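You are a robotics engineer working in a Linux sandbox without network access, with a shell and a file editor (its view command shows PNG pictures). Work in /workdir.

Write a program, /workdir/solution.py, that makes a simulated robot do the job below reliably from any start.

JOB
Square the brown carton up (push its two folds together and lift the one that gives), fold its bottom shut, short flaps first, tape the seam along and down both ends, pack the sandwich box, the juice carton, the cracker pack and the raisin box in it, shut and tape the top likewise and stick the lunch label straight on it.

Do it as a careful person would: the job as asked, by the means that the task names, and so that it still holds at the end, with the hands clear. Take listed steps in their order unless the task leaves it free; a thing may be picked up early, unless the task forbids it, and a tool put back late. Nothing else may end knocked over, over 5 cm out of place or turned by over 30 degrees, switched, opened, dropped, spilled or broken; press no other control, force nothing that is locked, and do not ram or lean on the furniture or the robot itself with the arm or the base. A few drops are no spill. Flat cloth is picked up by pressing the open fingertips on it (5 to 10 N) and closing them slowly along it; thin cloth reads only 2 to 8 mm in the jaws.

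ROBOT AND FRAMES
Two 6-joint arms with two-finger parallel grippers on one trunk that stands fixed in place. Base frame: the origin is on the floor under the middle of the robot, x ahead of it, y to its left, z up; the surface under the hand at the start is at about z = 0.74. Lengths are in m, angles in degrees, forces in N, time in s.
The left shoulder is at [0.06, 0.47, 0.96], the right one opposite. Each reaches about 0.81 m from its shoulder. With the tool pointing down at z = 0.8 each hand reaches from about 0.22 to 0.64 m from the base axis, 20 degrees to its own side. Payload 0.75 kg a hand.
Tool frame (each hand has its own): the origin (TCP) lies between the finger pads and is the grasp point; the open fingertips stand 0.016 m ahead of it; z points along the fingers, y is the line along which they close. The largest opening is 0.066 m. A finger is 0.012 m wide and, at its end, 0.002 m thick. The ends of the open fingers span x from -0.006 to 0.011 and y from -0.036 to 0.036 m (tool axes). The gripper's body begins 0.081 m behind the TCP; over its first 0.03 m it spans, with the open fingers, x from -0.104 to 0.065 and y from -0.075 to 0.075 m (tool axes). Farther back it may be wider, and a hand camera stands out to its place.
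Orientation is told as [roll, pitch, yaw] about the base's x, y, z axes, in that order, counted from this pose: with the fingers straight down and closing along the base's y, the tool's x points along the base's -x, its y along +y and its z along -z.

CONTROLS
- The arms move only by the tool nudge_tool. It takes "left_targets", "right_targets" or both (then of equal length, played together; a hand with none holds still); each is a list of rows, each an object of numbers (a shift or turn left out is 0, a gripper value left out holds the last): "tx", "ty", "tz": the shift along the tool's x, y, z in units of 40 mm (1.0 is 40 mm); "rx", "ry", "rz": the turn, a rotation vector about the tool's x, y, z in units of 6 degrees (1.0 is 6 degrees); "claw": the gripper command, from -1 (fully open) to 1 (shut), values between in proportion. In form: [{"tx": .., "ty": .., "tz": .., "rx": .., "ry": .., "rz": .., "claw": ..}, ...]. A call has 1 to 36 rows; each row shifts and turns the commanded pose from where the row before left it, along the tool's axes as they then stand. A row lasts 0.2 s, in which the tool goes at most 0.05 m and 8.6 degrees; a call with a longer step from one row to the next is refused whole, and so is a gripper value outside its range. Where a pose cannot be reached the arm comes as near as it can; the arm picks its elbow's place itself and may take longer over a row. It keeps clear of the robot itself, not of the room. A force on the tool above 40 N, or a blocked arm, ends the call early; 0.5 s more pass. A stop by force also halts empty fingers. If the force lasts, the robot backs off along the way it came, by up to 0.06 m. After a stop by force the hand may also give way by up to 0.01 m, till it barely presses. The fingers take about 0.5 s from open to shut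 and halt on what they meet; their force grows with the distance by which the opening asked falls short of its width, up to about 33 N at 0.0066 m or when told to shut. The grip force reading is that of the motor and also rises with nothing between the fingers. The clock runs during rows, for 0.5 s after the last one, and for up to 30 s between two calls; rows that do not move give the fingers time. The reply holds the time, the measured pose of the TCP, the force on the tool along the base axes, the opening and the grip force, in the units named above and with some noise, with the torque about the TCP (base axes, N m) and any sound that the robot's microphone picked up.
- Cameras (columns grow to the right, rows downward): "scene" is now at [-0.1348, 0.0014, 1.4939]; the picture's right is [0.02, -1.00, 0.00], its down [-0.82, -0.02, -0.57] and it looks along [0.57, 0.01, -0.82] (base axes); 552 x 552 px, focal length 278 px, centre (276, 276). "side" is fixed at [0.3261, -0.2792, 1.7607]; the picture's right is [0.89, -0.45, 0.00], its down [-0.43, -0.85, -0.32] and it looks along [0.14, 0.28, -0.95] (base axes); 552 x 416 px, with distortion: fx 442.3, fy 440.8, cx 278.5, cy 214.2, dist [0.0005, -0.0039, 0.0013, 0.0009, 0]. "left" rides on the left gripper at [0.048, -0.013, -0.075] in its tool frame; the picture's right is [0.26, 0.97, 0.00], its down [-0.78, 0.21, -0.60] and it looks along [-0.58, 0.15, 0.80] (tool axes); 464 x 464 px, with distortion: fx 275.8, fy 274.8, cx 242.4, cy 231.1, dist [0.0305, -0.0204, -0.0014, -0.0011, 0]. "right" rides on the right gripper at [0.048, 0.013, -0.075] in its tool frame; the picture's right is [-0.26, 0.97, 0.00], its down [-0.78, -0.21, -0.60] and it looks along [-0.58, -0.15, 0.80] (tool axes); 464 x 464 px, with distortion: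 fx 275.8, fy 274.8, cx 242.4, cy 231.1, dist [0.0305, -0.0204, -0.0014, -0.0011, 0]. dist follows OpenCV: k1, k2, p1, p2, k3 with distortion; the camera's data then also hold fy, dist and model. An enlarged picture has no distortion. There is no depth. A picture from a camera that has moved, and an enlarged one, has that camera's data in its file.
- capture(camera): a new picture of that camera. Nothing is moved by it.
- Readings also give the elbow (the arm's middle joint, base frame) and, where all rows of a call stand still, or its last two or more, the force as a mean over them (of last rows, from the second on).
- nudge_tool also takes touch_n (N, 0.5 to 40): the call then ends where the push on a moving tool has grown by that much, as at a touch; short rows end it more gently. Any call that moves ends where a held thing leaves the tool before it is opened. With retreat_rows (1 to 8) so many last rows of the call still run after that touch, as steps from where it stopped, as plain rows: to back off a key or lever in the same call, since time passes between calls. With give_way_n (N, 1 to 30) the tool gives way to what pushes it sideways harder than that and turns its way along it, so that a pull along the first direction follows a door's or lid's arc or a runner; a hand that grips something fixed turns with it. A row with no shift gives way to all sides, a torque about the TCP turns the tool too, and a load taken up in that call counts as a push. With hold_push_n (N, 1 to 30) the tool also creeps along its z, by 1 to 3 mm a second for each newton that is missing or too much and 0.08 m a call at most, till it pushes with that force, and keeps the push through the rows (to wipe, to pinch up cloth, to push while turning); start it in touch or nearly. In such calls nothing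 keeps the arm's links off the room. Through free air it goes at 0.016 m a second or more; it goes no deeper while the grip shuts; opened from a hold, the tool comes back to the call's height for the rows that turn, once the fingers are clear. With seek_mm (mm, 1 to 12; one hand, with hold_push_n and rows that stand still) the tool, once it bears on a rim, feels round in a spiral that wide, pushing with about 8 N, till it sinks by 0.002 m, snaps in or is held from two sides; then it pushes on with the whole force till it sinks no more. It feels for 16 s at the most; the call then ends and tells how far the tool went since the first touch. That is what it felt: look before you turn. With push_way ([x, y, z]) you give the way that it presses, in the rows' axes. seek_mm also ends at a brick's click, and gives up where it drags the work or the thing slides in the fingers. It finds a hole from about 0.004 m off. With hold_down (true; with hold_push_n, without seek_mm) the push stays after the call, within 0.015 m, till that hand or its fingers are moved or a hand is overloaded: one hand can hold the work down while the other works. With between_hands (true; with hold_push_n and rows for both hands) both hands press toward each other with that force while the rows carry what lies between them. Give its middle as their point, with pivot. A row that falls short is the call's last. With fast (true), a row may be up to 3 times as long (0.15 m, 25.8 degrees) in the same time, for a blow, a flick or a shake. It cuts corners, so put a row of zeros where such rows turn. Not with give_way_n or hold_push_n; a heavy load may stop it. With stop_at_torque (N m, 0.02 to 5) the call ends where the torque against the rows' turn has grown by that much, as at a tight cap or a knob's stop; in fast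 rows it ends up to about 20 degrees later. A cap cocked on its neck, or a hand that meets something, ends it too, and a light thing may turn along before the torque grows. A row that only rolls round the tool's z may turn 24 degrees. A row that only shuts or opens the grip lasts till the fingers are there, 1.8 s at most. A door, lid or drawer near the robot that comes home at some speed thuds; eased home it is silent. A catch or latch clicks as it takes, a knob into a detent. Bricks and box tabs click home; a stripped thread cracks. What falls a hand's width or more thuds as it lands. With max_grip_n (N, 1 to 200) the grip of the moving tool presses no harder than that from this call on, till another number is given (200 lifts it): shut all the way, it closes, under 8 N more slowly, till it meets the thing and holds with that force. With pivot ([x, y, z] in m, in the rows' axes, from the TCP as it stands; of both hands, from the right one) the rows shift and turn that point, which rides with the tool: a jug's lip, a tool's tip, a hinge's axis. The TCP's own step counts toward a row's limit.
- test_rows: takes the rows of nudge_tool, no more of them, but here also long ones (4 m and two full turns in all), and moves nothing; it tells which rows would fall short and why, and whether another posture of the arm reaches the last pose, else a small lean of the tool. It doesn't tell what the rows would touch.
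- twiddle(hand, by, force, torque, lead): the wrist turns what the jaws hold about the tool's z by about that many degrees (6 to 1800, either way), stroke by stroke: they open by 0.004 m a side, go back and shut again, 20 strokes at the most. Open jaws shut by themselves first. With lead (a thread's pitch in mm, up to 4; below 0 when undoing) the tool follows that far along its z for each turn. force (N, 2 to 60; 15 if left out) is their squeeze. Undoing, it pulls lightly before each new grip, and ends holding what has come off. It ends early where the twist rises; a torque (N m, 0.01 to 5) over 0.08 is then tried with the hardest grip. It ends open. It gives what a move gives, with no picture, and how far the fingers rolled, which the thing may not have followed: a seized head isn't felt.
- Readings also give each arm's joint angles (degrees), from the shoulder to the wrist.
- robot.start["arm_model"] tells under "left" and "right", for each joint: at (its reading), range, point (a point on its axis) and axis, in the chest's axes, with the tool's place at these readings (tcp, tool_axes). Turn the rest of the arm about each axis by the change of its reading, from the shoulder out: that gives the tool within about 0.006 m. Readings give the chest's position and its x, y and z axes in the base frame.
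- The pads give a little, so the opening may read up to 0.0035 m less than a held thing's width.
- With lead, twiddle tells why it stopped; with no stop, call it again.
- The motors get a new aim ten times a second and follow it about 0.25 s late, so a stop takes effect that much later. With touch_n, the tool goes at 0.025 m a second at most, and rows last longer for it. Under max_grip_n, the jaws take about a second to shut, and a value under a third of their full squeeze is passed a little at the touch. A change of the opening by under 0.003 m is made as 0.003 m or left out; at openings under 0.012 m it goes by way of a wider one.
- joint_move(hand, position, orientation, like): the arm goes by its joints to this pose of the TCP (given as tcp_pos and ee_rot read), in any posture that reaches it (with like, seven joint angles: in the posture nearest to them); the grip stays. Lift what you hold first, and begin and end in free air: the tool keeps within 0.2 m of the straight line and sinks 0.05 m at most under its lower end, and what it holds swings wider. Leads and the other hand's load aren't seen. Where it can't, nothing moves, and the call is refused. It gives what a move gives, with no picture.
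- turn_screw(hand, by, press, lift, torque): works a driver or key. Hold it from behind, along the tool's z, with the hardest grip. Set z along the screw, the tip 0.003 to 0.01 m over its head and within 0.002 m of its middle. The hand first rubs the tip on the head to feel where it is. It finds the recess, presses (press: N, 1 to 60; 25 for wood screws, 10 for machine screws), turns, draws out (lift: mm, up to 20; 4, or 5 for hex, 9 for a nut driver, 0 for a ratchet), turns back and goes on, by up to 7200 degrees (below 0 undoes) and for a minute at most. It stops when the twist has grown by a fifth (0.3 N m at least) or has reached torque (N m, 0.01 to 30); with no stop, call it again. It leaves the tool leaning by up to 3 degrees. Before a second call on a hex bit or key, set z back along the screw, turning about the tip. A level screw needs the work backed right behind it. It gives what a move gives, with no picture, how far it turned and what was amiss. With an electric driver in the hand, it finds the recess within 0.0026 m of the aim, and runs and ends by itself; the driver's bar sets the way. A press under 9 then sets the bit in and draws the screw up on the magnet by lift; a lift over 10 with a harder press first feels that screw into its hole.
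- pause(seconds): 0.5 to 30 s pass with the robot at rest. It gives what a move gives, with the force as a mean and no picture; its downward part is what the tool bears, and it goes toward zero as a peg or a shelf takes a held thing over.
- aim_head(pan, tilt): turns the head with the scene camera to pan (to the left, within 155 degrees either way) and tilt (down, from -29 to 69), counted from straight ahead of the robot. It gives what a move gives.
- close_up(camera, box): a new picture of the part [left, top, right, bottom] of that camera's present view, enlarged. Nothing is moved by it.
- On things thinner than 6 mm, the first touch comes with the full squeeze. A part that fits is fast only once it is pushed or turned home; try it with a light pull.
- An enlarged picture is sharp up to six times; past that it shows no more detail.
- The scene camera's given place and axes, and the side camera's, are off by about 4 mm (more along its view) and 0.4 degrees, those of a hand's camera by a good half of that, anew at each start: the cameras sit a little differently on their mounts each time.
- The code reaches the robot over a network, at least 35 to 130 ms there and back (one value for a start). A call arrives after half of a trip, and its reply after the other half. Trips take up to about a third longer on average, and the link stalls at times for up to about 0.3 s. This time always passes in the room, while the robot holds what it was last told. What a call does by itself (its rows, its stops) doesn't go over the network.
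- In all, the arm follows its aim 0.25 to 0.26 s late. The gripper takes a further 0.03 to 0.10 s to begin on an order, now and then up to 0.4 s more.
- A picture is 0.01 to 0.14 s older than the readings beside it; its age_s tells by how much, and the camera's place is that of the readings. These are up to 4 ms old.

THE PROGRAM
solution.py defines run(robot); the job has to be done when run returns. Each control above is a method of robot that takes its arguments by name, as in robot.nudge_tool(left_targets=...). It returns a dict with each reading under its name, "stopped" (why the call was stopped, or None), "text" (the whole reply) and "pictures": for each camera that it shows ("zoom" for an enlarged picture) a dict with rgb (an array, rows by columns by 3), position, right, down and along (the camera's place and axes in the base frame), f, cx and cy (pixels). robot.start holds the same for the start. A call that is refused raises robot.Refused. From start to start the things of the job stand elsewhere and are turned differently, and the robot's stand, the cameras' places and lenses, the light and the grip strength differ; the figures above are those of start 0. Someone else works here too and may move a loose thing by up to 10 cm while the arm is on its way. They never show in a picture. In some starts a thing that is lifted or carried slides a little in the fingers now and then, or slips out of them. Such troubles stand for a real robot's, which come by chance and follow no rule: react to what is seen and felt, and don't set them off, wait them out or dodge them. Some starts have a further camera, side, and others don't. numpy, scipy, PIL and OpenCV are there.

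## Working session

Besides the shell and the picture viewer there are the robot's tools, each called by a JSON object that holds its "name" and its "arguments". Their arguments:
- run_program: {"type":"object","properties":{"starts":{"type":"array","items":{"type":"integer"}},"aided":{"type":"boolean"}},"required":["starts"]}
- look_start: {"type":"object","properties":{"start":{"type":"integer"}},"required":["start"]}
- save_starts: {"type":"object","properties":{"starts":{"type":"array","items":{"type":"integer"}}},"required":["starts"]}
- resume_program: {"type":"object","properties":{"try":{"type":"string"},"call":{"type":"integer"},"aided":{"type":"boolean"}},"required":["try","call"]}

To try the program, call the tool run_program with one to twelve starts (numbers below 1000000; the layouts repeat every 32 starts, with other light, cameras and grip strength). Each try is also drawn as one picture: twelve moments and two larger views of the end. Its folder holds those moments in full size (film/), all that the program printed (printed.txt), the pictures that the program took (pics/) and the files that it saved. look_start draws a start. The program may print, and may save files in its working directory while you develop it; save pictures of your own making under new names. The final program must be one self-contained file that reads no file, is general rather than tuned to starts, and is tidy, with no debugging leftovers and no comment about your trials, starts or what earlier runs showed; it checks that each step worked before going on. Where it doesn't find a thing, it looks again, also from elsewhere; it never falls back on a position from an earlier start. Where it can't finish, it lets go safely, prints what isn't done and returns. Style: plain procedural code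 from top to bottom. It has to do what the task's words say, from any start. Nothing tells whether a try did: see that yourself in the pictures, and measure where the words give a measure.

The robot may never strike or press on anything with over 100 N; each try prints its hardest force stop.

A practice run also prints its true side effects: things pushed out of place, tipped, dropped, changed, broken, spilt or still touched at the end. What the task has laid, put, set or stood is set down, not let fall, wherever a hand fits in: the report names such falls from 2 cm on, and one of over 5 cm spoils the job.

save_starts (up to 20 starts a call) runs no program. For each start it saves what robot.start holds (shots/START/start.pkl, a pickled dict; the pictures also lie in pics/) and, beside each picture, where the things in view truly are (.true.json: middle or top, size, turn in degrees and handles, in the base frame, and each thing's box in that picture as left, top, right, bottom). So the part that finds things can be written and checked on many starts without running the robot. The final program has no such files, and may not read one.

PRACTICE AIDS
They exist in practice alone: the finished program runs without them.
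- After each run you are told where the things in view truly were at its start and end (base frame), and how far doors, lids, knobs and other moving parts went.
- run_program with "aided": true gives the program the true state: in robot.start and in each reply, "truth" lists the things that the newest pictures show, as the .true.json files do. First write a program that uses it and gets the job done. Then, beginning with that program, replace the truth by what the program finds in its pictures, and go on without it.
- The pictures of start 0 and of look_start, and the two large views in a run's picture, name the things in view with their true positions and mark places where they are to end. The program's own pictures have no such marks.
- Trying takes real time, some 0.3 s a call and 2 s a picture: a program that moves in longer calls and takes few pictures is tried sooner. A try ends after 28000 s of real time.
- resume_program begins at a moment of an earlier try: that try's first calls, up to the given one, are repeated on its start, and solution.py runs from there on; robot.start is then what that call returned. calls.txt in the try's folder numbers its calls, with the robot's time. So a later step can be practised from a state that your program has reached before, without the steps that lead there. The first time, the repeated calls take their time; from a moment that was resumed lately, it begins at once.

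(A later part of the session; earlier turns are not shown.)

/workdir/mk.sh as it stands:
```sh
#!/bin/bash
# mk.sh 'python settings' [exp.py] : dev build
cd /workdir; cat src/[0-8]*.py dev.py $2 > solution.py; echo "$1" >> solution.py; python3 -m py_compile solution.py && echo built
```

```bash
cd /workdir && cat src/55_tape.py; cat dev.py
```

```text
# ------------------------------------------------------------------- taping

GUN_POINTS = np.vstack([HANDLE[0], ROLL[0, ::3], ROLL[0, 1::3], drum(*ROLLER[:2], 0.014, -0.029, 0.029)[0, ::3]])
NOSE_DOWN = np.column_stack([-Z, X, -Y])


def hanging(droop_angle=48):
    """The gun in the tool's axes, as it hangs from the fingers."""
    R = np.column_stack([vec(cosd(droop_angle), 0, sind(droop_angle)), -Y, vec(sind(droop_angle), 0, -cosd(droop_angle))])
    return vec(0, 0, 0.006) + R @ vec(0.047, 0.0165, 0.014), R


def gun_grasp(gun, lean=0):
    return compose(gun, (vec(-0.053, -0.017, -0.005 + 0.02 * sind(lean)), rx(-lean) @ np.diag([1, -1, -1])))


def gun_arc(gun):
    """The hand's way from the gun lying flat to the gun hanging free, its nose staying on the table at first."""
    grasp, nose = gun_grasp(gun), gun[1][:, 0]
    return [shifted(grasp, 0.22 * sind(a) * Z + 0.2 * (1 - cosd(a)) * nose) for a in range(0, 51, 10)] + [shifted(grasp, 0.24 * Z + 0.06 * nose)]


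def off_body(pose):
    return gap_to(placed(pose, GRIPPER), BODY)


def grip_gun(lean):
    """Shut the fingers lightly on the handle, after a look from close by."""
    grasp = gun_grasp(S["at"]["gun"], lean)
    approach("right", [shifted(grasp, 0.09 * Z), grasp], grip=0.066)
    go("right", shifted(grasp, 0.045 * Z))
    cam = hand_picture("right")
    gun = settle(cam, gun_parts(cam), S["at"]["gun"], (0.003, 0.003, 0))
    note("gun", lean, (gun[0] - S["at"]["gun"][0]) * 1000, share(cam, colour(cam, "red"), placed(gun, HANDLE)))
    if norm(gun[0] - S["at"]["gun"][0]) > 0.02 or share(cam, colour(cam, "red"), placed(gun, HANDLE)) < 0.6:
        raise Trouble("the tape gun has been moved")
    note_gun(gun)
    go("right", shifted(gun_grasp(gun, lean), 0.035 * Z), grip=0.042 + lean / 3000, least=3)
    go("right", gun_grasp(gun, lean), speed=0.06)
    width = jaws("right", 0, 6, max_grip_n=15)
    note("gun width", width)
    if not 0.015 < width < 0.027 + lean / 2000:
        raise Trouble("the fingers have missed the tape gun's handle")


def draw_gun_out(gun):
    """Slide a gun that lies too near the robot to be taken from straight above."""
    out = gun[1][:, 1]
    grip_gun(max(range(8, 33, 4), key=lambda lean: min(0.01, off_body(gun_grasp(gun, lean)))))
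    by = max(np.arange(0.01, 0.07, 0.003), key=lambda d: min(0.01, off_body(shifted(gun_grasp(S["at"]["gun"]), d * out))))
    step("right", by * out, speed=0.04)
    jaws("right", 0.05, max_grip_n=200)
    note_gun(shifted(gun, by * out))
    step("right", 0.09 * Z)


def take_gun():
    for _ in range(3):
        park("right")
        look_for_gun()
        if off_body(gun_grasp(S["at"]["gun"])) > 0.004:
            break
        draw_gun_out(S["at"]["gun"])
    grip_gun(0)
    take_up("right", "gun", placed(hanging(), GUN_POINTS), (0.42, vec(0.06, 0, 0.04)))
    del S["things"]["gun handle"]
    go("right", gun_arc(S["at"]["gun"])[1:], speed=0.07)
    jaws("right", 0, max_grip_n=200)


def gun_in_hand():
    """Hold the gun up before the head to see by what angle it droops in the fingers."""
    R = rz(-25) @ NOSE_DOWN
    approach("right", [compose((vec(0.2, -0.22, 0.93) - R @ ROLLER, R), inverse(hanging()))])
    cam, tool = head_picture(vec(0.2, -0.22, 1), 0.15), pose_of("right")
    strand = drum(*ROLLER[:2], ROLLER_RADIUS, -0.023, 0.025)
    strand[0, 8:16, :2] = 0.06, 0.045

    def solids(x):
        return placed(compose(tool, hanging(x[0])), np.concatenate([ROLL, strand])) + x[1] * cam["right"] + x[2] * cam["down"]

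    tape = colour(cam, "tape")
    x, _ = best_of(lambda x: under(cam, tape - 0.3, solids(x))[0], [vec(a, 0, 0) for a in (34, 48, 62)], (3, 0.004, 0.004))
    note("held", x, share(cam, tape, solids(x)), width_of("right"))
    if share(cam, tape, solids(x)) < 0.42 or not 30 < x[0] < 62 or norm(x[1:]) > 0.02:
        raise Trouble("the tape gun does not hang as it should")
    return x[0] + 1.4


def lay_gun():
    gun = S["at"]["gun"]
    way = gun_arc(shifted(gun, -0.006 * gun[1][:, 0]))[::-1]
    approach("right", way)
    go("right", way[1:3], speed=0.07)
    S["load"]["right"] = (0.0, np.zeros(3))
    go("right", way[3:], speed=0.07)
    jaws("right", 0.042)
    let_go("right")
    note_gun(gun)
    step("right", 0.1 * Z)


def rolling(carton, held, along, height, lean):
    """The tool pose that has the gun's roller here, its handle leaning so far toward the near end."""
    R = ry(-lean) @ NOSE_DOWN
    return compose(carton, compose((vec(along, 0, LID + height) - R @ ROLLER, R), inverse(held)))


def taping_way(carton, held):
    out, r = END + ROLLER_RADIUS, ROLLER_RADIUS
    return [rolling(carton, held, *at) for at in ((out + 0.015, 0.01, 0), (out + 0.015, -0.043, 0), (out, r, 0), (0.05, r, 15), (-END, r, 25),
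                                                  (-out - 0.008, r, 54), (-out - 0.014, -0.012, 56), (-out - 0.014, -0.047, 56), (-out - 0.06, 0.022, 35))]


def bear_down(pose, push):
    """Press the roller down at this pose and follow till the flaps are met; returns how much lower they lie than thought."""
    depth = 0.0
    for _ in range(2):
        go("right", shifted(pose, -depth * Z), push=push, speed=0.03, least=3)
        depth += np.clip((placed(aim_of("right"), S["point"]["right"]) - placed(pose_of("right"), S["point"]["right"]))[2], -0.008, 0.008)
    note("bear", round(depth * 1000, 1), force_on("right"))
    if depth > 0.014:
        raise Trouble("the roller has missed the carton")
    go("right", shifted(pose, -depth * Z), speed=0.03)
    return depth


def draw_tape(carton, droop_angle):
    """Hold the flaps shut with the left hand and roll the tape up the far end, along the seam and down the near end."""
    u, w = carton[1][:, 0], carton[1][:, 1]
    out, r = END + ROLLER_RADIUS, ROLLER_RADIUS

    def at(along, height, lean):
        return rolling(carton, hanging(droop_angle - lean / 20), along, height, lean)

    approach("left", [across_seam(carton, 0, -0.04, 0.06), across_seam(carton, 0, -0.032)], grip=0)
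    confirm_carton()
    go("left", across_seam(carton, 0, -0.032), speed=0.05, push=-10 * Z)
    go("left", across_seam(carton, 0, -0.032), push=-20 * Z, least=3)
    note_carton(S["stance"], S["carton"], S["skew"], (90, 90, 70, 70))
    S["point"]["right"] = placed(hanging(droop_angle), ROLLER)
    approach("right", taping_way(carton, hanging(droop_angle)))
    go("right", at(out + 0.015, -0.037, 0), speed=0.07)
    wg("free")
    note("free", 1000 * (pose_of("right")[0] - aim_of("right")[0]))
    check_free("right", 0.009)
    go("right", at(out, -0.037, 0), speed=0.03, push=-10 * u, least=4)
    wg("touch")
    go("right", at(out, 0.006, 0), speed=0.03)
    wg("up")
    go("right", at(out, r + 0.006, 0), push=-2 * u, least=4)
    wg("corner")
    go("right", [at(out - 0.006, r + 0.01, 2), at(END - 0.016, r + 0.007, 6)], speed=0.03, push=-3 * u)
    wg("over")
    top = r - bear_down(at(END - 0.018, r, 8), -12 * Z - 3 * u)
    wg("top")
    go("right", at(0.05, top, 15), speed=0.04)
    go("left", across_seam(carton, 0, -0.032, 0.006), push=0 * Z, least=2)
    go("left", across_seam(carton, 0.02, 0.045, 0.03))
    go("left", across_seam(carton, 0.02, 0.045), speed=0.05)
    go("left", across_seam(carton, 0.02, 0.045), push=-15 * Z, least=3)
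    top -= bear_down(at(0.05, top, 15), -12 * Z - 3 * u)
    wg("mid")
    go("right", [at(0, top, 18), at(-END + 0.004, top, 22)], speed=0.04)
    wg("end")
    go("right", at(-END, top, 50), push=-6 * Z)
    wg("edge")
    go("right", at(-out - 0.008, r + 0.003, 54), speed=0.03, push=-2 * Z)
    for first, last in ((-0.012, -0.012), (-0.024, -0.045)):
        go("right", at(-out - 0.014, first, 56), speed=0.04, push=0 * Z)
        go("right", at(-out, first, 56), speed=0.03, push=10 * u, least=3)
        wg("wall")
        go("right", at(-out, last, 56), speed=0.03)
        wg("down")
        go("right", at(-out - 0.014, last, 56), speed=0.04, push=0 * Z, least=2)
    go("right", [at(-out - 0.06, 0.022, 35), at(-out - 0.06, 0.075, 20)], speed=0.06)
    S["point"]["right"] = 0.016 * Z
    go("left", across_seam(carton, 0.02, 0.045, 0.03), push=0 * Z)
    step("left", 0.05 * Z + 0.05 * w)


def tape_shown(cam, carton, spots):
    """For each of these places on the carton's middle line, whether its colour differs from the card on both sides."""
    picture = np.log(cv2.GaussianBlur(cam["rgb"].astype(np.float32), (0, 0), 1.5) + 5)
    at = project(cam, placed(carton, np.array(spots)[:, None] + np.outer((-0.012, 0.012, -0.042, 0.042), Y))) - 0.5
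    colours = cv2.remap(picture, at.astype(np.float32), None, cv2.INTER_LINEAR)
    red, green, blue = (colours[:, :2] - colours[:, 2:]).mean(1).T
    note("tape", (np.linalg.norm([red - green, green - blue, (red + green + blue) / 9], axis=0) * 100).round().astype(int))
    return np.linalg.norm([red - green, green - blue, (red + green + blue) / 9], axis=0) > 0.04


def is_taped(carton):
    """See the tape along the seam and down the near end from the head, and down the far end from the right hand."""
    cam, end = head_picture(carton[0] + LID * Z, 0.15), placed(carton, vec(END, 0, 0.03))
    seam = tape_shown(cam, carton, [(along, 0, LID) for along in np.linspace(-0.095, 0.095, 20)])
    near = tape_shown(cam, carton, [(-END, 0, height) for height in (0.04, 0.032, 0.024)])
    views = [looking_at("right", end, heading(S["carton"][2] + azimuth, tilt), 0.24) for azimuth in (120, 140, 160) for tilt in (35, 50)]
    approach("right", [min(views, key=lambda pose: strain("right", [pose], ()))], grip=0.066)
    far = tape_shown(hand_picture("right"), carton, [(END, 0, height) for height in (0.04, 0.032, 0.024)])
    return seam.mean() > 0.85 and near.all() and far.all()


def tape_seam(stance):
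    if not fold_long_flaps(stance):
        return False
    if min(S["flaps"][2:]) > 75:
        if is_taped(standing()):
            return True
        if S["done"].count(stance + " strip") >= 3:
            S["doubts"].append(f"the tape may not be whole on the side that was up with the carton {stance}")
            return True
    take_gun()
    draw_tape(standing(), gun_in_hand())
    S["done"].append(stance + " strip")
    lay_gun()
    S["flaps"][:] = SHUT


# ---- development helpers
import pickle, json, time, traceback, warnings, os
warnings.filterwarnings('ignore')
np.set_printoptions(precision=3, suppress=True, linewidth=200)
_log=[]; TR={}; RESUME=None; UNTIL=None; WATCH=('down','laid')
def note(*a):
    if not _log: _log.append(open('log.txt','w',buffering=1))
    _log[0].write(f"[{S.get('n',0)}] "+' '.join(f'{v:.3f}' if isinstance(v,(float,np.floating)) else str(v) for v in a)+'\n')
_call=call
def call(name,**k):
    S['n']=S.get('n',0)+1
    t0=time.time()
    try: r=_call(name,**k)
    finally:
        if time.time()-t0>60: note('SLOW',name,round(time.time()-t0),str(k)[:3000])
    _truth(r)
    if r.get('stopped'): note('STOP',r['stopped'][:130])
    for line in r.get('text','').split('\n'):
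        if 'out of reach' in line or 'sound' in line or 'heard' in line or 'microphone' in line: note(line[:150])
    if name in('nudge_tool','pause','joint_move'): S.setdefault('rec',[]).append((S['n'],dict(S['sent']),dict(S['aim']),{k:v for k,v in r.items() if k not in('text','pictures','truth')}))
    for c,p in (r.get('pictures') or {}).items():
        if name in('close_up','capture'): S.setdefault('pics',{})[S['n']]=(dict({k:v for k,v in p.items() if k!='rgb'},cam=c),r.get('truth'),{h:read_joints(h) for h in HANDS})
    return r
def _truth(r):
    t=r.get('truth')
    if t:
        for x in (t['things'] if isinstance(t,dict) else t): TR[x['name'].replace('brown carton ','')]=dict(x,n=S.get('n',0))
def st(*hs):
    for h in hs or HANDS:
        p,R=pose_of(h); a=aim_of(h)
        note(f" {h[0]} p{p.round(3)} d{((p-a[0])*1000).round(1)} a{norm(rotvec(R.T@a[1])):.1f} F{force_on(h)} w{width_of(h)} q{np.round(read_joints(h)).astype(int)}")
def tr():
    if 'brown carton' not in TR: return ''
    c=TR['brown carton']; n=max(x['n'] for x in TR.values())
    s=' '.join(f"{''.join(w[0] for w in k.split())}={t['now']:.0f}" for k,t in sorted(TR.items()) if 'now' in t and t['n']>=n and abs(t['now'])>0.9 and k not in('back wall',))
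    m=(vec(*c['centre'])+TR['back wall']['centre'])/2 if 'back wall' in TR else vec(*c['centre'])
    return f"| m{m} y{c.get('yaw')} t{c.get('tilt')} {s}"
def watch(tag):
    if WATCH is True or tag in WATCH:
        head_picture(vec(*S['carton'][:2],0.84),0.22); note(' ',tag,tr(),'F',force_on('left').round(),force_on('right').round())
def seen(cam,fits):
    fits=sorted(fits,key=lambda f:-f[0]); l,stance,x=fits[0]; rival=[round(l-f[0]) for f in fits if f[1]!=stance][:1]
    note('seen',stance,x[:2],x[2:].round().astype(int),round(mismatch(cam,carton_shape(stance,x)),2),*rival,tr())
def gun_truth(t,Rguess):
    c=vec(*t['centre']); d=unit(vec(*t['handles'][0])-c); zg=Rguess[:,2]; zg=unit(zg-d*(zg@d)); d0=unit(vec(-0.093,-0.017,0))
    return c,np.column_stack([d,np.cross(zg,d),zg])@np.column_stack([d0,np.cross(Z,d0),Z]).T
def wg(tag):
    if not(WATCH is True or tag in WATCH): return
    head_picture(vec(*S['carton'][:2],0.9),0.3); t=TR['red tape gun']; tool=pose_of('right'); g=gun_truth(t,tool[1]@hanging()[1]); h=compose(inverse(tool),g)
    f=TR['brown carton']; R=rz(wrap(f['yaw']+28,180)-28); m=vec(*f['centre']); m=m+R[:,1]*0.077*np.sign((vec(*S['carton'][:2],0)-m)@R[:,1]); gc=compose(inverse((m+LID*Z,R)),g)
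    note(f" {tag} roller {(placed(gc,ROLLER)*1000).round()} lean {atand(gc[1][0,0],-gc[1][2,0]):.0f} skew {np.degrees(np.arcsin(gc[1][1,0])):.0f} al {atand(h[1][2,0],h[1][0,0]):.0f} side {np.degrees(np.arcsin(h[1][1,0])):.0f} F {(force_on('right')@R).round()} m {m[:2]}")
def seen_gun(pose):
    g=TR.get('red tape gun')
    if g: note('  gun err',((pose[0]-g['centre'])*1000).round(),'tilt',g['tilt'],round(90-np.degrees(np.arccos(abs(pose[1][2,0])))))
_see_to=see_to
def see_to(f,*a):
    k=S['job']=S.get('job',-1)+1
    if UNTIL is not None and k>=UNTIL: raise Trouble('until')
    pickle.dump(({n:v for n,v in S.items() if n not in('robot','rec','pics')},TR),open(f'ck{k}.pkl','wb'))
    note(f"== {k} {f.__name__} {' '.join(v for v in a if isinstance(v,str))} t={S['reading'].get('clock',0):.0f} cpu={time.process_time():.0f}")
    _see_to(f,*a)
_begin=begin
def begin(robot):
    _begin(robot)
    if RESUME:
        s,t=pickle.load(open(f'/workdir/runs/{RESUME[0]}/ck{RESUME[1]}.pkl','rb')); S.update(s); S.setdefault('done',[]); S.setdefault('doubts',[]); TR.update(t); S['job']-=1
        del JOB[:RESUME[1]]
_run=run
def run(robot):
    try: _run(robot)
    except Exception: note(traceback.format_exc()[-900:])
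    note(f"== end t={S['reading'].get('clock',0):.0f} cpu={time.process_time():.0f}")
    pickle.dump((S.get('rec'),S.get('pics'),(S['head'],S['offset'],S['mount'])),open('rec.pkl','wb'))
_withdraw=withdraw
def withdraw():
    if UNTIL is None or S['job']<UNTIL: _withdraw()
def lab():
    t=TR.get('lunch label'); f=TR['brown carton']; R=rz(wrap(f['yaw']+28,180)-28); m=vec(*f['centre']); m=m+R[:,1]*0.077*np.sign((vec(*S['carton'][:2],0)-m)@R[:,1])
    return f"label {(((vec(*t['centre'])-m)@R)*1000).round()} yaw {wrap(t['yaw']+90-f['yaw'],180)} {t.get('tilt')} n{t['n']}" if t else ''
_watch=watch
def watch(tag):
    _watch(tag)
    if tag=='laid': note(lab())
```

```bash
cd /workdir && cat src/60_pack.py src/80_run.py; ./mk.sh ""
```

```text
# ------------------------------------------------------------------ packing

# Per pack: its place along and across the carton and the height it rests at; how far from its middle it is held;
# the lean of the fingers on it, and its own tilt lengthwise and sideways as it is set down.
STOWAGE = {"sandwich box": (0.056, -0.002, 0.008, 0.045, 20, 8, 20), "juice carton": (-0.056, -0.003, 0.008, 0.042, 24, 8, -20),
           "cracker pack": (0, -0.008, 0.008, 0.034, 24, 8, 0), "raisin box": (0, -0.03, 0.036, 0.017, 24, 4, 0)}


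def pack_grasp(name, offset, lean, tilt=0):
    """The tool in the axes of a pack whose y runs along it."""
    height = max(0, PACKS[name][1][2] / 2 - 0.014) if tilt else PACKS[name][1][2] / 2 - 0.014
    return tip_at(vec(0, -offset, height), ry(tilt) @ axes(-cosd(lean) * Z - sind(lean) * Y, x=Y))


def stowing_way(carton, name):
    along, across, rest, offset, lean, tilt, roll = STOWAGE[name]
    corners, way = (CORNERS - 0.5) * PACKS[name][1][[1, 0, 2]], []
    for out, rolled, height in ((0.5, 0.5, 0.198), (0.5, 0.5, rest + 0.1), (0.9, 1, rest + 0.04), (1, 1, rest + 0.012), (1, 1, rest)):
        R = ry(-roll * rolled) @ rx(-tilt)
        middle = vec(along * out, across, TABLE - ON_BOTTOM + height - (corners @ R[2]).min())
        way.append(compose(carton, compose((middle, R), pack_grasp(name, offset, lean))))
    return way


def easiest_grasp(name, pose, kinds=None):
    """The effort, and the tool in the pack's axes, of the best of these kinds of grasp, or of those fit for stowing it."""
    def effort(grasp):
        tool = compose(pose, grasp)
        room = crowding(placed(tool, GRIPPER), 0.004, (name, "tray"))
        awkward = norm(rotvec(tool[1].T @ axes(0.4 * X - Z, x=-X))) / 100 + 8 * abs(grasp[1][2, 1])
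        return strain("left", [shifted(tool, 0.06 * Z), tool], (*PACKS, "tray")) + room + awkward

    kinds = kinds or [(*STOWAGE[name][3:5], tilt) for tilt in ((0, -15, 15) if name == "raisin box" else (0,))]
    grasp = min((compose((0 * Z, rz(yaw)), pack_grasp(name, *kind)) for yaw in (90, -90) for kind in kinds), key=effort)
    return effort(grasp), grasp


def look_for_pack(name):
    last = S["at"][name][0]

    def find(cam):
        return find_pack(cam, name, last, 0.03) or find_pack(cam, name, last, 0.14) or find_pack(cam, name, vec(0.38, 0.2), 0.34)

    note_pack(name, seek(name, find, "left", last, 0.2))
    return S["at"][name]


def take_pack(name, grasp):
    sides, pose = PACKS[name][1], S["at"][name]
    tool = compose(pose, grasp)
    approach("left", [shifted(tool, 0.06 * Z), tool], grip=0.066)
    go("left", shifted(tool, 0.03 * Z), speed=0.07)
    cam = hand_picture("left")
    own, solid = pack_mask(cam, name, pose[0]), block(0 * X, sides)
    near = settle(cam, [(own - 0.3, solid)], pose)
    note("pack", (near[0] - pose[0]) * 1000, numbers_of(near)[2] - numbers_of(pose)[2], share(cam, own, placed(near, solid)))
    if norm(near[0] - pose[0]) > 0.025 or share(cam, own, placed(near, solid)) < 0.55:
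        raise Trouble(f"the {name} has been moved")
    tool = compose(near, grasp)
    go("left", shifted(tool, 0.025 * Z), grip=min(sides[1] + 0.022, 0.066), speed=0.05)
    go("left", tool, speed=0.06)
    width = jaws("left", 0, 4)
    note("width", width)
    if not sides[2] - 0.006 < width < sides[1] + 0.005:
        raise Trouble(f"the fingers have missed the {name}")
    take_up("left", name, placed(inverse(grasp), lattice(-sides / 2, sides / 2)))
    step("left", 0.03 * Z, speed=0.05)
    step("left", 0.05 * Z)


def bring_nearer(name):
    """Take a pack that lies awkwardly in whatever way is easiest, and set it down on a free place."""
    sides, offset = PACKS[name][1], STOWAGE[name][3]
    grasp = easiest_grasp(name, S["at"][name], [(s * offset / 2, lean) for s in (-1, 0, 1) for lean in (5, 20, 35, 50)])[1]

    def cost(x):
        pose, ground = lying(x, TABLE + sides[2] / 2), footprint(x, sides[:2] / 2)
        room = crowding(ground, 0.02, (name,)) + lack(ground[:, 0].min() - S["edge"], 0.03) + lack(S["left edge"] - ground[:, 1].max(), 0)
        return 4 * room + strain("left", [compose(pose, grasp)], (name,)) + easiest_grasp(name, pose)[0]

    spots = [vec(x, y, yaw) for x in (0.3, 0.37, 0.44, 0.51) for y in (0.12, 0.2, 0.28, 0.36, 0.44) for yaw in range(0, 360, 45)]
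    pose = lying(best_place(cost, min(spots, key=cost), (0.02, 0.02, 10)), TABLE + sides[2] / 2)
    take_pack(name, grasp)
    tool = compose(pose, grasp)
    approach("left", [shifted(tool, 0.07 * Z), tool])
    go("left", tool, speed=0.06)
    jaws("left", 0.066)
    let_go("left")
    note_pack(name, pose)
    step("left", 0.07 * Z)


def share_inside(cam, carton, name):
    """How much of the pack's colour shows in the open carton, against the size of the pack's top."""
    length, breadth, _ = PACKS[name][1]
    inside = placed(carton, block(-0.01 * Z, (0.2, 0.14, 0.06)))
    return under(cam, colour(cam, PACKS[name][0]), inside)[0] / under(cam, colour(cam, "red"), placed(carton, block(0 * Z, (breadth, length, 0))))[1]


def pack(name):
    carton = see_standing("upright", 75)
    if S["holding"] != name:
        inside = share_inside(head_picture(carton[0], 0.16), carton, name)
        note("inside", name, inside)
        if name not in S["things"] and inside > 0.06:
            return True
        effort, grasp = easiest_grasp(name, look_for_pack(name))
        note("grasps", effort)
        if effort > 20:
            return bring_nearer(name)
        take_pack(name, grasp)
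    way = stowing_way(carton, name)
    approach("left", way)
    confirm_carton()
    go("left", way[1:3], speed=0.08)
    go("left", way[3:], speed=0.04)
    watch("stowed")
    st("left")
    jaws("left", width_of("left") + 0.01)
    let_go("left")
    go("left", [shifted(way[3], 0.01 * Z), way[2], way[1], shifted(way[1], 0.07 * Z)], speed=0.08)


# ---------------------------------------------------------------- labelling

LABEL_ACROSS = -0.032


def on_label(along, across, height, pitch):
    return tip_at(vec(along, across, height), axes(cosd(pitch) * X - sind(pitch) * Z, x=Y))


def labelling_way(carton):
    """The label's free end is set down first, and the rest is laid back from there."""
    arc = [(0.057 - 0.102 * cosd(a), 0.102 * sind(a) + 0.009, pitch) for a, pitch in ((35, 34), (25, 36), (15, 38), (7, 40), (0, 42))]
    return [compose(carton, on_label(along, LABEL_ACROSS, LID + height, pitch)) for along, height, pitch in [(-0.021, 0.105, 33), (-0.021, 0.075, 33)] + arc]


def take_label():
    look_for_feeder()
    label = S["at"]["label"]
    a, grasp = label[1][:, 0], compose(label, on_label(-0.046, 0, 0, 33))
    approach("right", [shifted(grasp, 0.05 * Z - 0.03 * a), grasp], grip=0.036)
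    go("right", shifted(grasp, 0.02 * Z - 0.03 * a), speed=0.06)
    cam = hand_picture("right")
    near = settle(cam, label_parts(cam), label)
    note("label", (near[0] - label[0]) * 1000, numbers_of(near)[2] - numbers_of(label)[2], share(cam, colour(cam, "green"), placed(near, LABEL_BAND)))
    if norm(near[0] - label[0]) > 0.02 or share(cam, colour(cam, "green"), placed(near, LABEL_BAND)) < 0.3:
        raise Trouble("the label has been moved")
    grasp = compose((near[0], label[1]), on_label(-0.046, 0, 0, 33))
    go("right", [shifted(grasp, -0.025 * a), grasp], speed=0.04)
    jaws("right", 0, 4)
    take_up("right", "label", lattice((-0.038, -0.06, 0.016), (0.038, 0.06, 0.12)))
    go("right", [shifted(grasp, 0.02 * Z), shifted(grasp, 0.05 * Z - 0.01 * a)], speed=0.03)
    step("right", 0.09 * Z - 0.03 * a, speed=0.05)
    watch("peeled")


def lay_label(carton):
    u, way = carton[1][:, 0], labelling_way(carton)
    approach("right", way)
    confirm_carton()
    go("right", way[1], speed=0.04)
    let_go("right")
    go("right", way[2:], speed=0.03)
    watch("laid")
    jaws("right", 0.012)
    step("right", -0.03 * u, speed=0.03)
    step("right", 0.05 * Z - 0.03 * u)


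def rub_label(label):
    """Smooth the label down with the open fingertips, from its middle to either end."""
    for opening in (0.052, 0.018):
        for end in (-0.052, 0.052):
            way = [compose(label, tip_at(vec(along, 0, height), axes(sind(28) * X - cosd(28) * Z, x=-X)))
                   for along, height in ((0, 0.03), (0, 0.003), (end, 0.003), (end, 0.03))]
            approach("right", way, grip=opening)
            go("right", way[1], speed=0.05)
            go("right", way[1], push=-8 * Z, least=2)
            go("right", way[2], speed=0.04)
            go("right", way[3], push=0 * Z)
    S["done"].append("rubbing")


def stick_label():
    if not turn_for_taping("upright", 10):
        return False
    carton = standing()
    top = carton[0] + LID * Z
    label = find_label(head_picture(top, 0.15), top, 0.12, S["carton"][2] + np.arange(-30, 31, 15))
    if label is None:
        if S["holding"] != "label":
            take_label()
        return lay_label(carton)
    note("label at", numbers_of(compose(inverse(carton), label)), lab())
    if "rubbing" not in S["done"]:
        return rub_label(label)
    if abs(numbers_of(compose(inverse(carton), label))[2]) > 6:
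        S["doubts"].append("the label is not quite straight")
    return True


# ------------------------------------------------------------------ the job

def withdraw():
    """After a mishap: free both hands, raise them, and put the tape gun back."""
    if S["holding"] not in (None, "label"):
        hand = next(iter(S["held"]))
        if width_of(hand) < 0.008:
            let_go(hand)
    for hand in HANDS:
        S["point"][hand] = 0.016 * Z
        with suppress(Trouble):
            wake(hand)
            if hand not in S["held"]:
                jaws(hand, min(width_of(hand) + 0.015, 0.066), max_grip_n=200)
            step(hand, 0.05 * Z - 0.02 * aim_of(hand)[1][:, 2], push=0 * Z, speed=0.06)
    if S["holding"] == "gun":
        lay_gun()
    park(*HANDS)


def put_back():
    """Set down what is still held, where it was taken from."""
    for hand in list(S["held"]):
        approach(hand, [shifted(S["taken at"], 0.07 * Z), S["taken at"]])
        go(hand, S["taken at"], speed=0.05)
        jaws(hand, min(width_of(hand) + 0.02, 0.066))
        let_go(hand)


def see_to(step_of_job, *arguments):
    """Repeat a step till it is seen to be done; each round looks first and acts only if it has to."""
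    why = "it does not come out right"
    for _ in range(6):
        try:
            if step_of_job(*arguments):
                return
        except Trouble as trouble:
            why = trouble
            note("TROUBLE", trouble)
            with suppress(Trouble):
                withdraw()
    raise Trouble(why)


def get_ready():
    if "carton" not in S:
        calibrate()
    survey()
    return True


JOB = [("find the things", get_ready),
       ("square the carton up", square_up),
       ("stand it bottom up", stand_bottom_up),
       ("fold the short bottom flaps", fold_short_flaps, "bottom up"),
       ("turn it for taping", turn_for_taping, "bottom up"),
       ("fold the long bottom flaps", fold_long_flaps, "bottom up"),
       ("tape the bottom", tape_seam, "bottom up"),
       ("lay it on its end", lay_on_end),
       ("stand it upright", stand_upright),
       *[("pack the " + name, pack, name) for name in PACKS],
       ("fold the short top flaps", fold_short_flaps, "upright"),
       ("turn it for taping", turn_for_taping, "upright"),
       ("fold the long top flaps", fold_long_flaps, "upright"),
       ("tape the top", tape_seam, "upright"),
       ("stick the label on", stick_label)]


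def run(robot):
    begin(robot)
    for k, (_, *step_of_job) in enumerate(JOB):
        try:
            see_to(*step_of_job)
        except Trouble as trouble:
            with suppress(Trouble):
                put_back()
                withdraw()
            print(f"Stopped, since {trouble}. Not done:", "; ".join(name for name, *_ in JOB[k:]))
            return
    print("The carton is packed, taped and labelled" + "".join("; but " + doubt for doubt in S["doubts"]) + ".")
built
```

{"name": "run_program", "arguments": {"starts": [2,5,10,11,15,3], "aided": true}}

```text
start 2: the program ran to its end; ended at 1040 s after 563 calls; force stops 0; side effects: none; picture: runs/068_start2/film.png
truly, at the start (base frame, m): brown carton middle [0.314, 0.016, 0.742], turned -100.0 degrees; sandwich box middle [0.466, 0.275, 0.764], turned -91.0 degrees; brown carton inside top [0.271, 0.024, 0.818], turned -100.0 degrees; juice carton middle [0.388, 0.276, 0.763], turned -91.0 degrees; cracker pack middle [0.315, 0.277, 0.758], turned -91.0 degrees; raisin box middle [0.245, 0.278, 0.755], turned -91.0 degrees; lunch label middle [0.412, -0.322, 0.815], turned -87.0 degrees; brown carton back wall middle [0.288, -0.132, 0.751], turned to 178.0 degrees (shut 90.0, open 0.0); brown carton back bottom flap middle [0.2, -0.116, 0.751], turned to 0.0 degrees (shut 90.0, open 0.0); brown carton left wall middle [0.32, 0.046, 0.748], turned to 2.0 degrees (shut 90.0, open 0.0); brown carton front bottom flap middle [0.227, 0.032, 0.742], turned to 0.0 degrees (shut 90.0, open 0.0); brown carton left bottom flap middle [0.236, 0.061, 0.748], turned to 0.0 degrees (shut 90.0, open 0.0); brown carton back top flap middle [0.375, -0.147, 0.751], turned to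 0.0 degrees (shut 90.0, open 0.0); brown carton front top flap middle [0.402, 0.0, 0.742], turned to 0.0 degrees (shut 90.0, open 0.0); lunch tray middle [0.358, 0.277, 0.745], turned -91.0 degrees; brown carton left top flap middle [0.403, 0.031, 0.748], turned to 0.0 degrees (shut 90.0, open 0.0)
truly, at the end (base frame, m): brown carton middle [0.29, -0.159, 0.866], turned -27.0 degrees; sandwich box middle [0.466, 0.275, 0.764], turned -91.0 degrees; brown carton inside top [0.325, -0.09, 0.911], turned -27.0 degrees; juice carton middle [0.388, 0.276, 0.763], turned -91.0 degrees; cracker pack middle [0.315, 0.277, 0.758], turned -91.0 degrees; raisin box middle [0.245, 0.278, 0.755], turned -91.0 degrees; lunch label middle [0.412, -0.322, 0.815], turned -87.0 degrees; red tape gun middle [0.284, -0.391, 0.769], turned -87.0 degrees; brown carton front bottom flap middle [0.308, -0.125, 0.917], turned to 90.1 degrees (shut 90.0, open 0.0); lunch tray middle [0.358, 0.277, 0.745], turned -91.0 degrees; label feeder middle [0.438, -0.321, 0.777], turned -87.0 degrees; brown carton right bottom flap middle [0.389, -0.122, 0.913], turned to 90.0 degrees (shut 90.0, open 0.0); brown carton front top flap middle [0.29, -0.158, 0.778], turned to 0.8 degrees (shut 90.0, open 0.0); brown carton left bottom flap middle [0.266, -0.061, 0.913], turned to 90.0 degrees (shut 90.0, open 0.0); brown carton right wall middle [0.422, -0.141, 0.866], turned to 88.0 degrees (shut 90.0, open 0.0); brown carton back bottom flap middle [0.348, -0.058, 0.917], turned to 90.3 degrees (shut 90.0, open 0.0)
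truly, parts that move: brown carton back wall turns from 90 (shut) to 0 (open) degrees: 178 at the start, 45 to 178 on the way, 92 at the end; brown carton back bottom flap turns from 90 (shut) to 0 (open) degrees: 0 at the start, 0 to 90.3 on the way, 90.3 at the end; brown carton left wall turns from 90 (shut) to 0 (open) degrees: 2 at the start, 2 to 135 on the way, 88 at the end; brown carton front bottom flap turns from 90 (shut) to 0 (open) degrees: 0 at the start, -1.4 to 90.3 on the way, 90.1 at the end; brown carton left bottom flap turns from 90 (shut) to 0 (open) degrees: 0 at the start, 0 to 131.2 on the way, 90 at the end; brown carton back top flap turns from 90 (shut) to 0 (open) degrees: 0 at the start, -0.3 to 3.9 on the way, 2.1 at the end; brown carton front top flap turns from 90 (shut) to 0 (open) degrees: 0 at the start, -0.7 to 2.9 on the way, 0.8 at the end; brown carton left top flap turns from 90 (shut) to 0 (open) degrees: 0 at the start, 0 to 0 on the way, -0 at the end
Stopped, since it does not come out right. Not done: tape the bottom; lay it on its end; stand it upright; pack the sandwich box; pack the juice carton; pack the cracker pack; pack the raisin box; fold the short top flaps; turn it for taping; fold the long top flaps; tape the top; stick the label on

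start 5: the program ran to its end; ended at 1221 s after 598 calls; force stops 0; side effects: none; picture: runs/068_start5/film.png
truly, at the start (base frame, m): brown carton middle [0.331, -0.054, 0.742], turned -115.0 degrees; sandwich box middle [0.475, 0.236, 0.764], turned -90.0 degrees; brown carton inside top [0.291, -0.035, 0.819], turned -115.0 degrees; juice carton middle [0.397, 0.237, 0.763], turned -90.0 degrees; cracker pack middle [0.324, 0.237, 0.758], turned -90.0 degrees; raisin box middle [0.254, 0.238, 0.755], turned -90.0 degrees; lunch label middle [0.438, -0.364, 0.815], turned -97.0 degrees; brown carton front top flap middle [0.411, -0.092, 0.742], turned to 0.0 degrees (shut 90.0, open 0.0); brown carton back top flap middle [0.347, -0.228, 0.751], turned to 0.0 degrees (shut 90.0, open 0.0); brown carton left top flap middle [0.421, -0.063, 0.749], turned to 0.0 degrees (shut 90.0, open 0.0); brown carton back wall middle [0.267, -0.19, 0.751], turned to 178.0 degrees (shut 90.0, open 0.0); brown carton left wall middle [0.344, -0.027, 0.749], turned to 2.0 degrees (shut 90.0, open 0.0); lunch tray middle [0.367, 0.237, 0.745], turned -90.0 degrees; brown carton front bottom flap middle [0.251, -0.016, 0.742], turned to 0.0 degrees (shut 90.0, open 0.0); brown carton back bottom flap middle [0.187, -0.152, 0.751], turned to 0.0 degrees (shut 90.0, open 0.0); label feeder middle [0.463, -0.367, 0.777], turned -97.0 degrees
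truly, at the end (base frame, m): brown carton middle [0.374, -0.002, 0.792], turned -30.0 degrees; sandwich box middle [0.281, -0.035, 0.767], turned 60.0 degrees; brown carton inside top [0.336, -0.068, 0.748], turned -30.0 degrees; juice carton middle [0.391, -0.093, 0.766], turned -118.0 degrees; cracker pack middle [0.342, -0.062, 0.757], turned -119.0 degrees; raisin box middle [0.352, -0.037, 0.782], turned 60.0 degrees; lunch label middle [0.317, -0.098, 0.845], turned -120.0 degrees; red tape gun middle [0.294, -0.451, 0.769], turned -93.0 degrees; label feeder middle [0.463, -0.367, 0.777], turned -97.0 degrees; lunch tray middle [0.367, 0.237, 0.745], turned -90.0 degrees; brown carton back wall middle [0.303, -0.138, 0.792], turned to 92.6 degrees (shut 90.0, open 0.0); brown carton back top flap middle [0.322, -0.105, 0.843], turned to 90.1 degrees (shut 90.0, open 0.0); brown carton right top flap middle [0.397, -0.106, 0.839], turned to 89.9 degrees (shut 90.0, open 0.0)
truly, parts that move: brown carton front top flap turns from 90 (shut) to 0 (open) degrees: 0 at the start, 0 to 90.3 on the way, 90.2 at the end; brown carton back top flap turns from 90 (shut) to 0 (open) degrees: 0 at the start, -1.4 to 90.3 on the way, 90.1 at the end; brown carton left top flap turns from 90 (shut) to 0 (open) degrees: 0 at the start, 0 to 123 on the way, 89.9 at the end; brown carton back wall turns from 90 (shut) to 0 (open) degrees: 178 at the start, 45 to 178 on the way, 92.6 at the end; brown carton left wall turns from 90 (shut) to 0 (open) degrees: 2 at the start, 2 to 135 on the way, 87.4 at the end; brown carton front bottom flap turns from 90 (shut) to 0 (open) degrees: 0 at the start, -1.3 to 90.3 on the way, 90 at the end; brown carton back bottom flap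 turns from 90 (shut) to 0 (open) degrees: 0 at the start, 0 to 90.3 on the way, 90 at the end; brown carton left bottom flap turns from 90 (shut) to 0 (open) degrees: 0 at the start, 0 to 136.1 on the way, 89.7 at the end
Stopped, since a hand was stopped: out of reach. Not done: stick the label on

start 10: the program ran to its end; ended at 1077 s after 537 calls; force stops 0; side effects: none; picture: runs/068_start10/film.png
truly, at the start (base frame, m): brown carton middle [0.498, -0.055, 0.742], turned -73.0 degrees; sandwich box middle [0.57, 0.378, 0.764], turned 2.0 degrees; brown carton inside top [0.456, -0.069, 0.818], turned -73.0 degrees; juice carton middle [0.572, 0.301, 0.763], turned 2.0 degrees; cracker pack middle [0.574, 0.228, 0.758], turned 2.0 degrees; raisin box middle [0.576, 0.158, 0.755], turned 2.0 degrees; lunch label middle [0.612, -0.365, 0.815], turned -85.0 degrees; brown carton left bottom flap middle [0.408, -0.052, 0.748], turned to 0.0 degrees (shut 90.0, open 0.0); brown carton front bottom flap middle [0.413, -0.082, 0.742], turned to 0.0 degrees (shut 90.0, open 0.0); brown carton back bottom flap middle [0.458, -0.225, 0.751], turned to 0.0 degrees (shut 90.0, open 0.0); brown carton left wall middle [0.489, -0.027, 0.748], turned to 2.0 degrees (shut 90.0, open 0.0); brown carton back wall middle [0.542, -0.199, 0.751], turned to 178.0 degrees (shut 90.0, open 0.0); brown carton left top flap middle [0.571, -0.002, 0.748], turned to 0.0 degrees (shut 90.0, open 0.0); brown carton front top flap middle [0.583, -0.029, 0.742], turned to 0.0 degrees (shut 90.0, open 0.0); brown carton back top flap middle [0.627, -0.173, 0.751], turned to 0.0 degrees (shut 90.0, open 0.0); lunch tray middle [0.573, 0.271, 0.745], turned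 2.0 degrees
truly, at the end (base frame, m): brown carton middle [0.436, 0.019, 0.792], turned -32.0 degrees; sandwich box middle [0.34, -0.012, 0.767], turned 61.0 degrees; brown carton inside top [0.396, -0.046, 0.748], turned -32.0 degrees; juice carton middle [0.45, -0.079, 0.766], turned 57.0 degrees; cracker pack middle [0.4, -0.041, 0.757], turned 57.0 degrees; raisin box middle [0.411, -0.019, 0.782], turned 56.0 degrees; lunch label middle [0.374, -0.073, 0.845], turned -121.0 degrees; red tape gun middle [0.429, -0.455, 0.769], turned -88.0 degrees; brown carton back wall middle [0.359, -0.114, 0.792], turned to 91.8 degrees (shut 90.0, open 0.0); brown carton back top flap middle [0.379, -0.082, 0.843], turned to 89.9 degrees (shut 90.0, open 0.0)
truly, parts that move: brown carton left bottom flap turns from 90 (shut) to 0 (open) degrees: 0 at the start, 0 to 135.2 on the way, 89.7 at the end; brown carton front bottom flap turns from 90 (shut) to 0 (open) degrees: 0 at the start, -2.1 to 90.3 on the way, 90 at the end; brown carton back bottom flap turns from 90 (shut) to 0 (open) degrees: 0 at the start, -1.5 to 90.3 on the way, 90 at the end; brown carton left wall turns from 90 (shut) to 0 (open) degrees: 2 at the start, 2 to 135 on the way, 88.2 at the end; brown carton back wall turns from 90 (shut) to 0 (open) degrees: 178 at the start, 45 to 178 on the way, 91.8 at the end; brown carton left top flap turns from 90 (shut) to 0 (open) degrees: 0 at the start, 0 to 126.6 on the way, 90 at the end; brown carton front top flap turns from 90 (shut) to 0 (open) degrees: 0 at the start, 0 to 90.3 on the way, 90.3 at the end; brown carton back top flap turns from 90 (shut) to 0 (open) degrees: 0 at the start, -2.6 to 90.3 on the way, 89.9 at the end
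Stopped, since a hand was stopped: the controller broke the call off; the robot may have moved. Not done: stick the label on

start 11: the program ran to its end; ended at 1038 s after 537 calls; force stops 1, the hardest at 40 N; side effects: none; picture: runs/068_start11/film.png
truly, at the start (base frame, m): brown carton middle [0.324, 0.022, 0.742], turned -114.0 degrees; sandwich box middle [0.465, 0.264, 0.764], turned -91.0 degrees; brown carton inside top [0.283, 0.04, 0.818], turned -114.0 degrees; juice carton middle [0.387, 0.266, 0.763], turned -91.0 degrees; cracker pack middle [0.314, 0.267, 0.758], turned -91.0 degrees; raisin box middle [0.244, 0.268, 0.755], turned -91.0 degrees; lunch label middle [0.43, -0.331, 0.815], turned -66.0 degrees; brown carton left wall middle [0.336, 0.049, 0.748], turned to 2.0 degrees (shut 90.0, open 0.0); brown carton left top flap middle [0.414, 0.014, 0.748], turned to 0.0 degrees (shut 90.0, open 0.0); brown carton front top flap middle [0.405, -0.015, 0.742], turned to 0.0 degrees (shut 90.0, open 0.0); brown carton back wall middle [0.262, -0.114, 0.751], turned to 178.0 degrees (shut 90.0, open 0.0); lunch tray middle [0.357, 0.266, 0.745], turned -91.0 degrees; brown carton back top flap middle [0.343, -0.151, 0.751], turned to 0.0 degrees (shut 90.0, open 0.0); brown carton left bottom flap middle [0.259, 0.085, 0.748], turned to 0.0 degrees (shut 90.0, open 0.0); brown carton front bottom flap middle [0.243, 0.059, 0.742], turned to 0.0 degrees (shut 90.0, open 0.0); brown carton back bottom flap middle [0.181, -0.078, 0.751], turned to 0.0 degrees (shut 90.0, open 0.0)
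truly, at the end (base frame, m): brown carton middle [0.386, 0.015, 0.792], turned -27.0 degrees; sandwich box middle [0.298, -0.017, 0.767], turned -120.0 degrees; brown carton inside top [0.351, -0.054, 0.748], turned -27.0 degrees; juice carton middle [0.412, -0.075, 0.766], turned -119.0 degrees; cracker pack middle [0.359, -0.043, 0.757], turned -118.0 degrees; raisin box middle [0.37, -0.023, 0.782], turned 63.0 degrees; lunch label middle [0.336, -0.079, 0.845], turned -116.0 degrees; red tape gun middle [0.282, -0.425, 0.769], turned -92.0 degrees; lunch tray middle [0.357, 0.266, 0.745], turned -91.0 degrees; label feeder middle [0.454, -0.32, 0.777], turned -66.0 degrees; brown carton back wall middle [0.322, -0.125, 0.792], turned to 92.3 degrees (shut 90.0, open 0.0); brown carton back top flap middle [0.339, -0.091, 0.843], turned to 90.2 degrees (shut 90.0, open 0.0)
truly, parts that move: brown carton left wall turns from 90 (shut) to 0 (open) degrees: 2 at the start, 2 to 135 on the way, 87.7 at the end; brown carton left top flap turns from 90 (shut) to 0 (open) degrees: 0 at the start, 0 to 120.8 on the way, 89.9 at the end; brown carton front top flap turns from 90 (shut) to 0 (open) degrees: 0 at the start, 0 to 90.4 on the way, 90.2 at the end; brown carton back wall turns from 90 (shut) to 0 (open) degrees: 178 at the start, 45 to 178 on the way, 92.3 at the end; brown carton back top flap turns from 90 (shut) to 0 (open) degrees: 0 at the start, -1.7 to 90.3 on the way, 90.2 at the end; brown carton left bottom flap turns from 90 (shut) to 0 (open) degrees: 0 at the start, 0 to 134.3 on the way, 89.7 at the end; brown carton front bottom flap turns from 90 (shut) to 0 (open) degrees: 0 at the start, -1.3 to 90.3 on the way, 90 at the end; brown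 carton back bottom flap turns from 90 (shut) to 0 (open) degrees: 0 at the start, -0.7 to 90.4 on the way, 90 at the end
The carton is packed, taped and labelled.

start 15: the program ran to its end; ended at 1051 s after 550 calls; force stops 0; side effects: none; picture: runs/068_start15/film.png
truly, at the start (base frame, m): brown carton middle [0.499, 0.062, 0.742], turned -95.0 degrees; sandwich box middle [0.616, 0.325, 0.764], turned -90.0 degrees; brown carton inside top [0.455, 0.065, 0.819], turned -95.0 degrees; juice carton middle [0.538, 0.325, 0.763], turned -90.0 degrees; cracker pack middle [0.465, 0.325, 0.758], turned -90.0 degrees; raisin box middle [0.395, 0.324, 0.755], turned -90.0 degrees; lunch label middle [0.565, -0.333, 0.815], turned -77.0 degrees; brown carton back bottom flap middle [0.397, -0.079, 0.751], turned to 0.0 degrees (shut 90.0, open 0.0); brown carton back wall middle [0.485, -0.088, 0.751], turned to 178.0 degrees (shut 90.0, open 0.0); brown carton front bottom flap middle [0.411, 0.07, 0.742], turned to 0.0 degrees (shut 90.0, open 0.0); brown carton left bottom flap middle [0.417, 0.099, 0.749], turned to 0.0 degrees (shut 90.0, open 0.0); brown carton left wall middle [0.502, 0.092, 0.749], turned to 2.0 degrees (shut 90.0, open 0.0); lunch tray middle [0.508, 0.325, 0.745], turned -90.0 degrees; brown carton back top flap middle [0.574, -0.096, 0.751], turned to 0.0 degrees (shut 90.0, open 0.0); brown carton front top flap middle [0.588, 0.053, 0.742], turned to 0.0 degrees (shut 90.0, open 0.0); brown carton left top flap middle [0.586, 0.084, 0.749], turned to 0.0 degrees (shut 90.0, open 0.0)
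truly, at the end (base frame, m): brown carton middle [0.404, 0.021, 0.792], turned -27.0 degrees; sandwich box middle [0.315, -0.013, 0.767], turned 59.0 degrees; brown carton inside top [0.369, -0.047, 0.748], turned -27.0 degrees; juice carton middle [0.427, -0.066, 0.766], turned -118.0 degrees; cracker pack middle [0.378, -0.033, 0.757], turned -121.0 degrees; raisin box middle [0.386, -0.016, 0.782], turned 62.0 degrees; lunch label middle [0.346, -0.071, 0.845], turned -117.0 degrees; red tape gun middle [0.403, -0.332, 0.769], turned -93.0 degrees; brown carton back wall middle [0.34, -0.119, 0.792], turned to 92.5 degrees (shut 90.0, open 0.0); brown carton back top flap middle [0.357, -0.085, 0.843], turned to 90.3 degrees (shut 90.0, open 0.0)
truly, parts that move: brown carton back bottom flap turns from 90 (shut) to 0 (open) degrees: 0 at the start, -1.5 to 90.4 on the way, 90 at the end; brown carton back wall turns from 90 (shut) to 0 (open) degrees: 178 at the start, 45 to 178 on the way, 92.5 at the end; brown carton front bottom flap turns from 90 (shut) to 0 (open) degrees: 0 at the start, -1.5 to 90.3 on the way, 90 at the end; brown carton left bottom flap turns from 90 (shut) to 0 (open) degrees: 0 at the start, 0 to 133.9 on the way, 89.7 at the end; brown carton left wall turns from 90 (shut) to 0 (open) degrees: 2 at the start, 2 to 135 on the way, 87.5 at the end; brown carton back top flap turns from 90 (shut) to 0 (open) degrees: 0 at the start, -1.4 to 90.3 on the way, 90.3 at the end; brown carton front top flap turns from 90 (shut) to 0 (open) degrees: 0 at the start, -0.5 to 90.3 on the way, 90.2 at the end; brown carton left top flap turns from 90 (shut) to 0 (open) degrees: 0 at the start, 0 to 122.8 on the way, 89.9 at the end
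The carton is packed, taped and labelled.

start 3: the program ran to its end; ended at 1167 s after 594 calls; force stops 0; side effects: none; picture: runs/068_start3/film.png
truly, at the start (base frame, m): brown carton middle [0.389, 0.138, 0.742], turned -83.0 degrees; sandwich box middle [0.406, 0.537, 0.764], turned -27.0 degrees; brown carton inside top [0.345, 0.132, 0.818], turned -83.0 degrees; juice carton middle [0.371, 0.467, 0.763], turned -27.0 degrees; cracker pack middle [0.338, 0.402, 0.758], turned -27.0 degrees; raisin box middle [0.307, 0.339, 0.755], turned -27.0 degrees; lunch label middle [0.444, -0.21, 0.815], turned -109.0 degrees; brown carton back bottom flap middle [0.319, -0.022, 0.751], turned to 0.0 degrees (shut 90.0, open 0.0); brown carton front bottom flap middle [0.301, 0.127, 0.742], turned to 0.0 degrees (shut 90.0, open 0.0); brown carton left bottom flap middle [0.301, 0.158, 0.748], turned to 0.0 degrees (shut 90.0, open 0.0); brown carton back wall middle [0.407, -0.011, 0.751], turned to 178.0 degrees (shut 90.0, open 0.0); brown carton left wall middle [0.386, 0.168, 0.748], turned to 2.0 degrees (shut 90.0, open 0.0); lunch tray middle [0.357, 0.44, 0.745], turned -27.0 degrees; brown carton back top flap middle [0.495, -0.001, 0.751], turned to 0.0 degrees (shut 90.0, open 0.0); brown carton front top flap middle [0.477, 0.148, 0.742], turned to 0.0 degrees (shut 90.0, open 0.0); brown carton left top flap middle [0.47, 0.178, 0.748], turned to 0.0 degrees (shut 90.0, open 0.0)
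truly, at the end (base frame, m): brown carton middle [0.371, 0.041, 0.792], turned -27.0 degrees; sandwich box middle [0.282, 0.009, 0.767], turned 60.0 degrees; brown carton inside top [0.336, -0.027, 0.748], turned -27.0 degrees; juice carton middle [0.395, -0.046, 0.766], turned -117.0 degrees; cracker pack middle [0.345, -0.012, 0.757], turned -118.0 degrees; raisin box middle [0.351, 0.001, 0.782], turned 63.0 degrees; lunch label middle [0.312, -0.054, 0.845], turned -117.0 degrees; red tape gun middle [0.282, -0.291, 0.769], turned -92.0 degrees; lunch tray middle [0.358, 0.44, 0.745], turned -27.0 degrees; cane basket middle [0.495, -0.478, 0.76], turned -90.0 degrees; brown carton back wall middle [0.306, -0.098, 0.792], turned to 92.6 degrees (shut 90.0, open 0.0); brown carton back top flap middle [0.324, -0.064, 0.843], turned to 90.2 degrees (shut 90.0, open 0.0); red napkin middle [0.523, -0.495, 0.765], its own corners [[0.47, -0.403, 0.746], [0.47, -0.548, 0.747], [0.55, -0.587, 0.789], [0.584, -0.407, 0.746]], 35% lying open; label feeder middle [0.469, -0.218, 0.777], turned -109.0 degrees
truly, parts that move: brown carton back bottom flap turns from 90 (shut) to 0 (open) degrees: 0 at the start, 0 to 90.4 on the way, 90 at the end; brown carton front bottom flap turns from 90 (shut) to 0 (open) degrees: 0 at the start, -2.8 to 90.3 on the way, 90 at the end; brown carton left bottom flap turns from 90 (shut) to 0 (open) degrees: 0 at the start, 0 to 132.6 on the way, 89.7 at the end; brown carton back wall turns from 90 (shut) to 0 (open) degrees: 178 at the start, 45 to 178 on the way, 92.6 at the end; brown carton left wall turns from 90 (shut) to 0 (open) degrees: 2 at the start, 2 to 135 on the way, 87.4 at the end; brown carton back top flap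 turns from 90 (shut) to 0 (open) degrees: 0 at the start, -1.4 to 90.3 on the way, 90.2 at the end; brown carton front top flap turns from 90 (shut) to 0 (open) degrees: 0 at the start, -0.1 to 90.3 on the way, 90.2 at the end; brown carton left top flap turns from 90 (shut) to 0 (open) degrees: 0 at the start, 0 to 124.4 on the way, 89.9 at the end
The carton is packed, taped and labelled.
```

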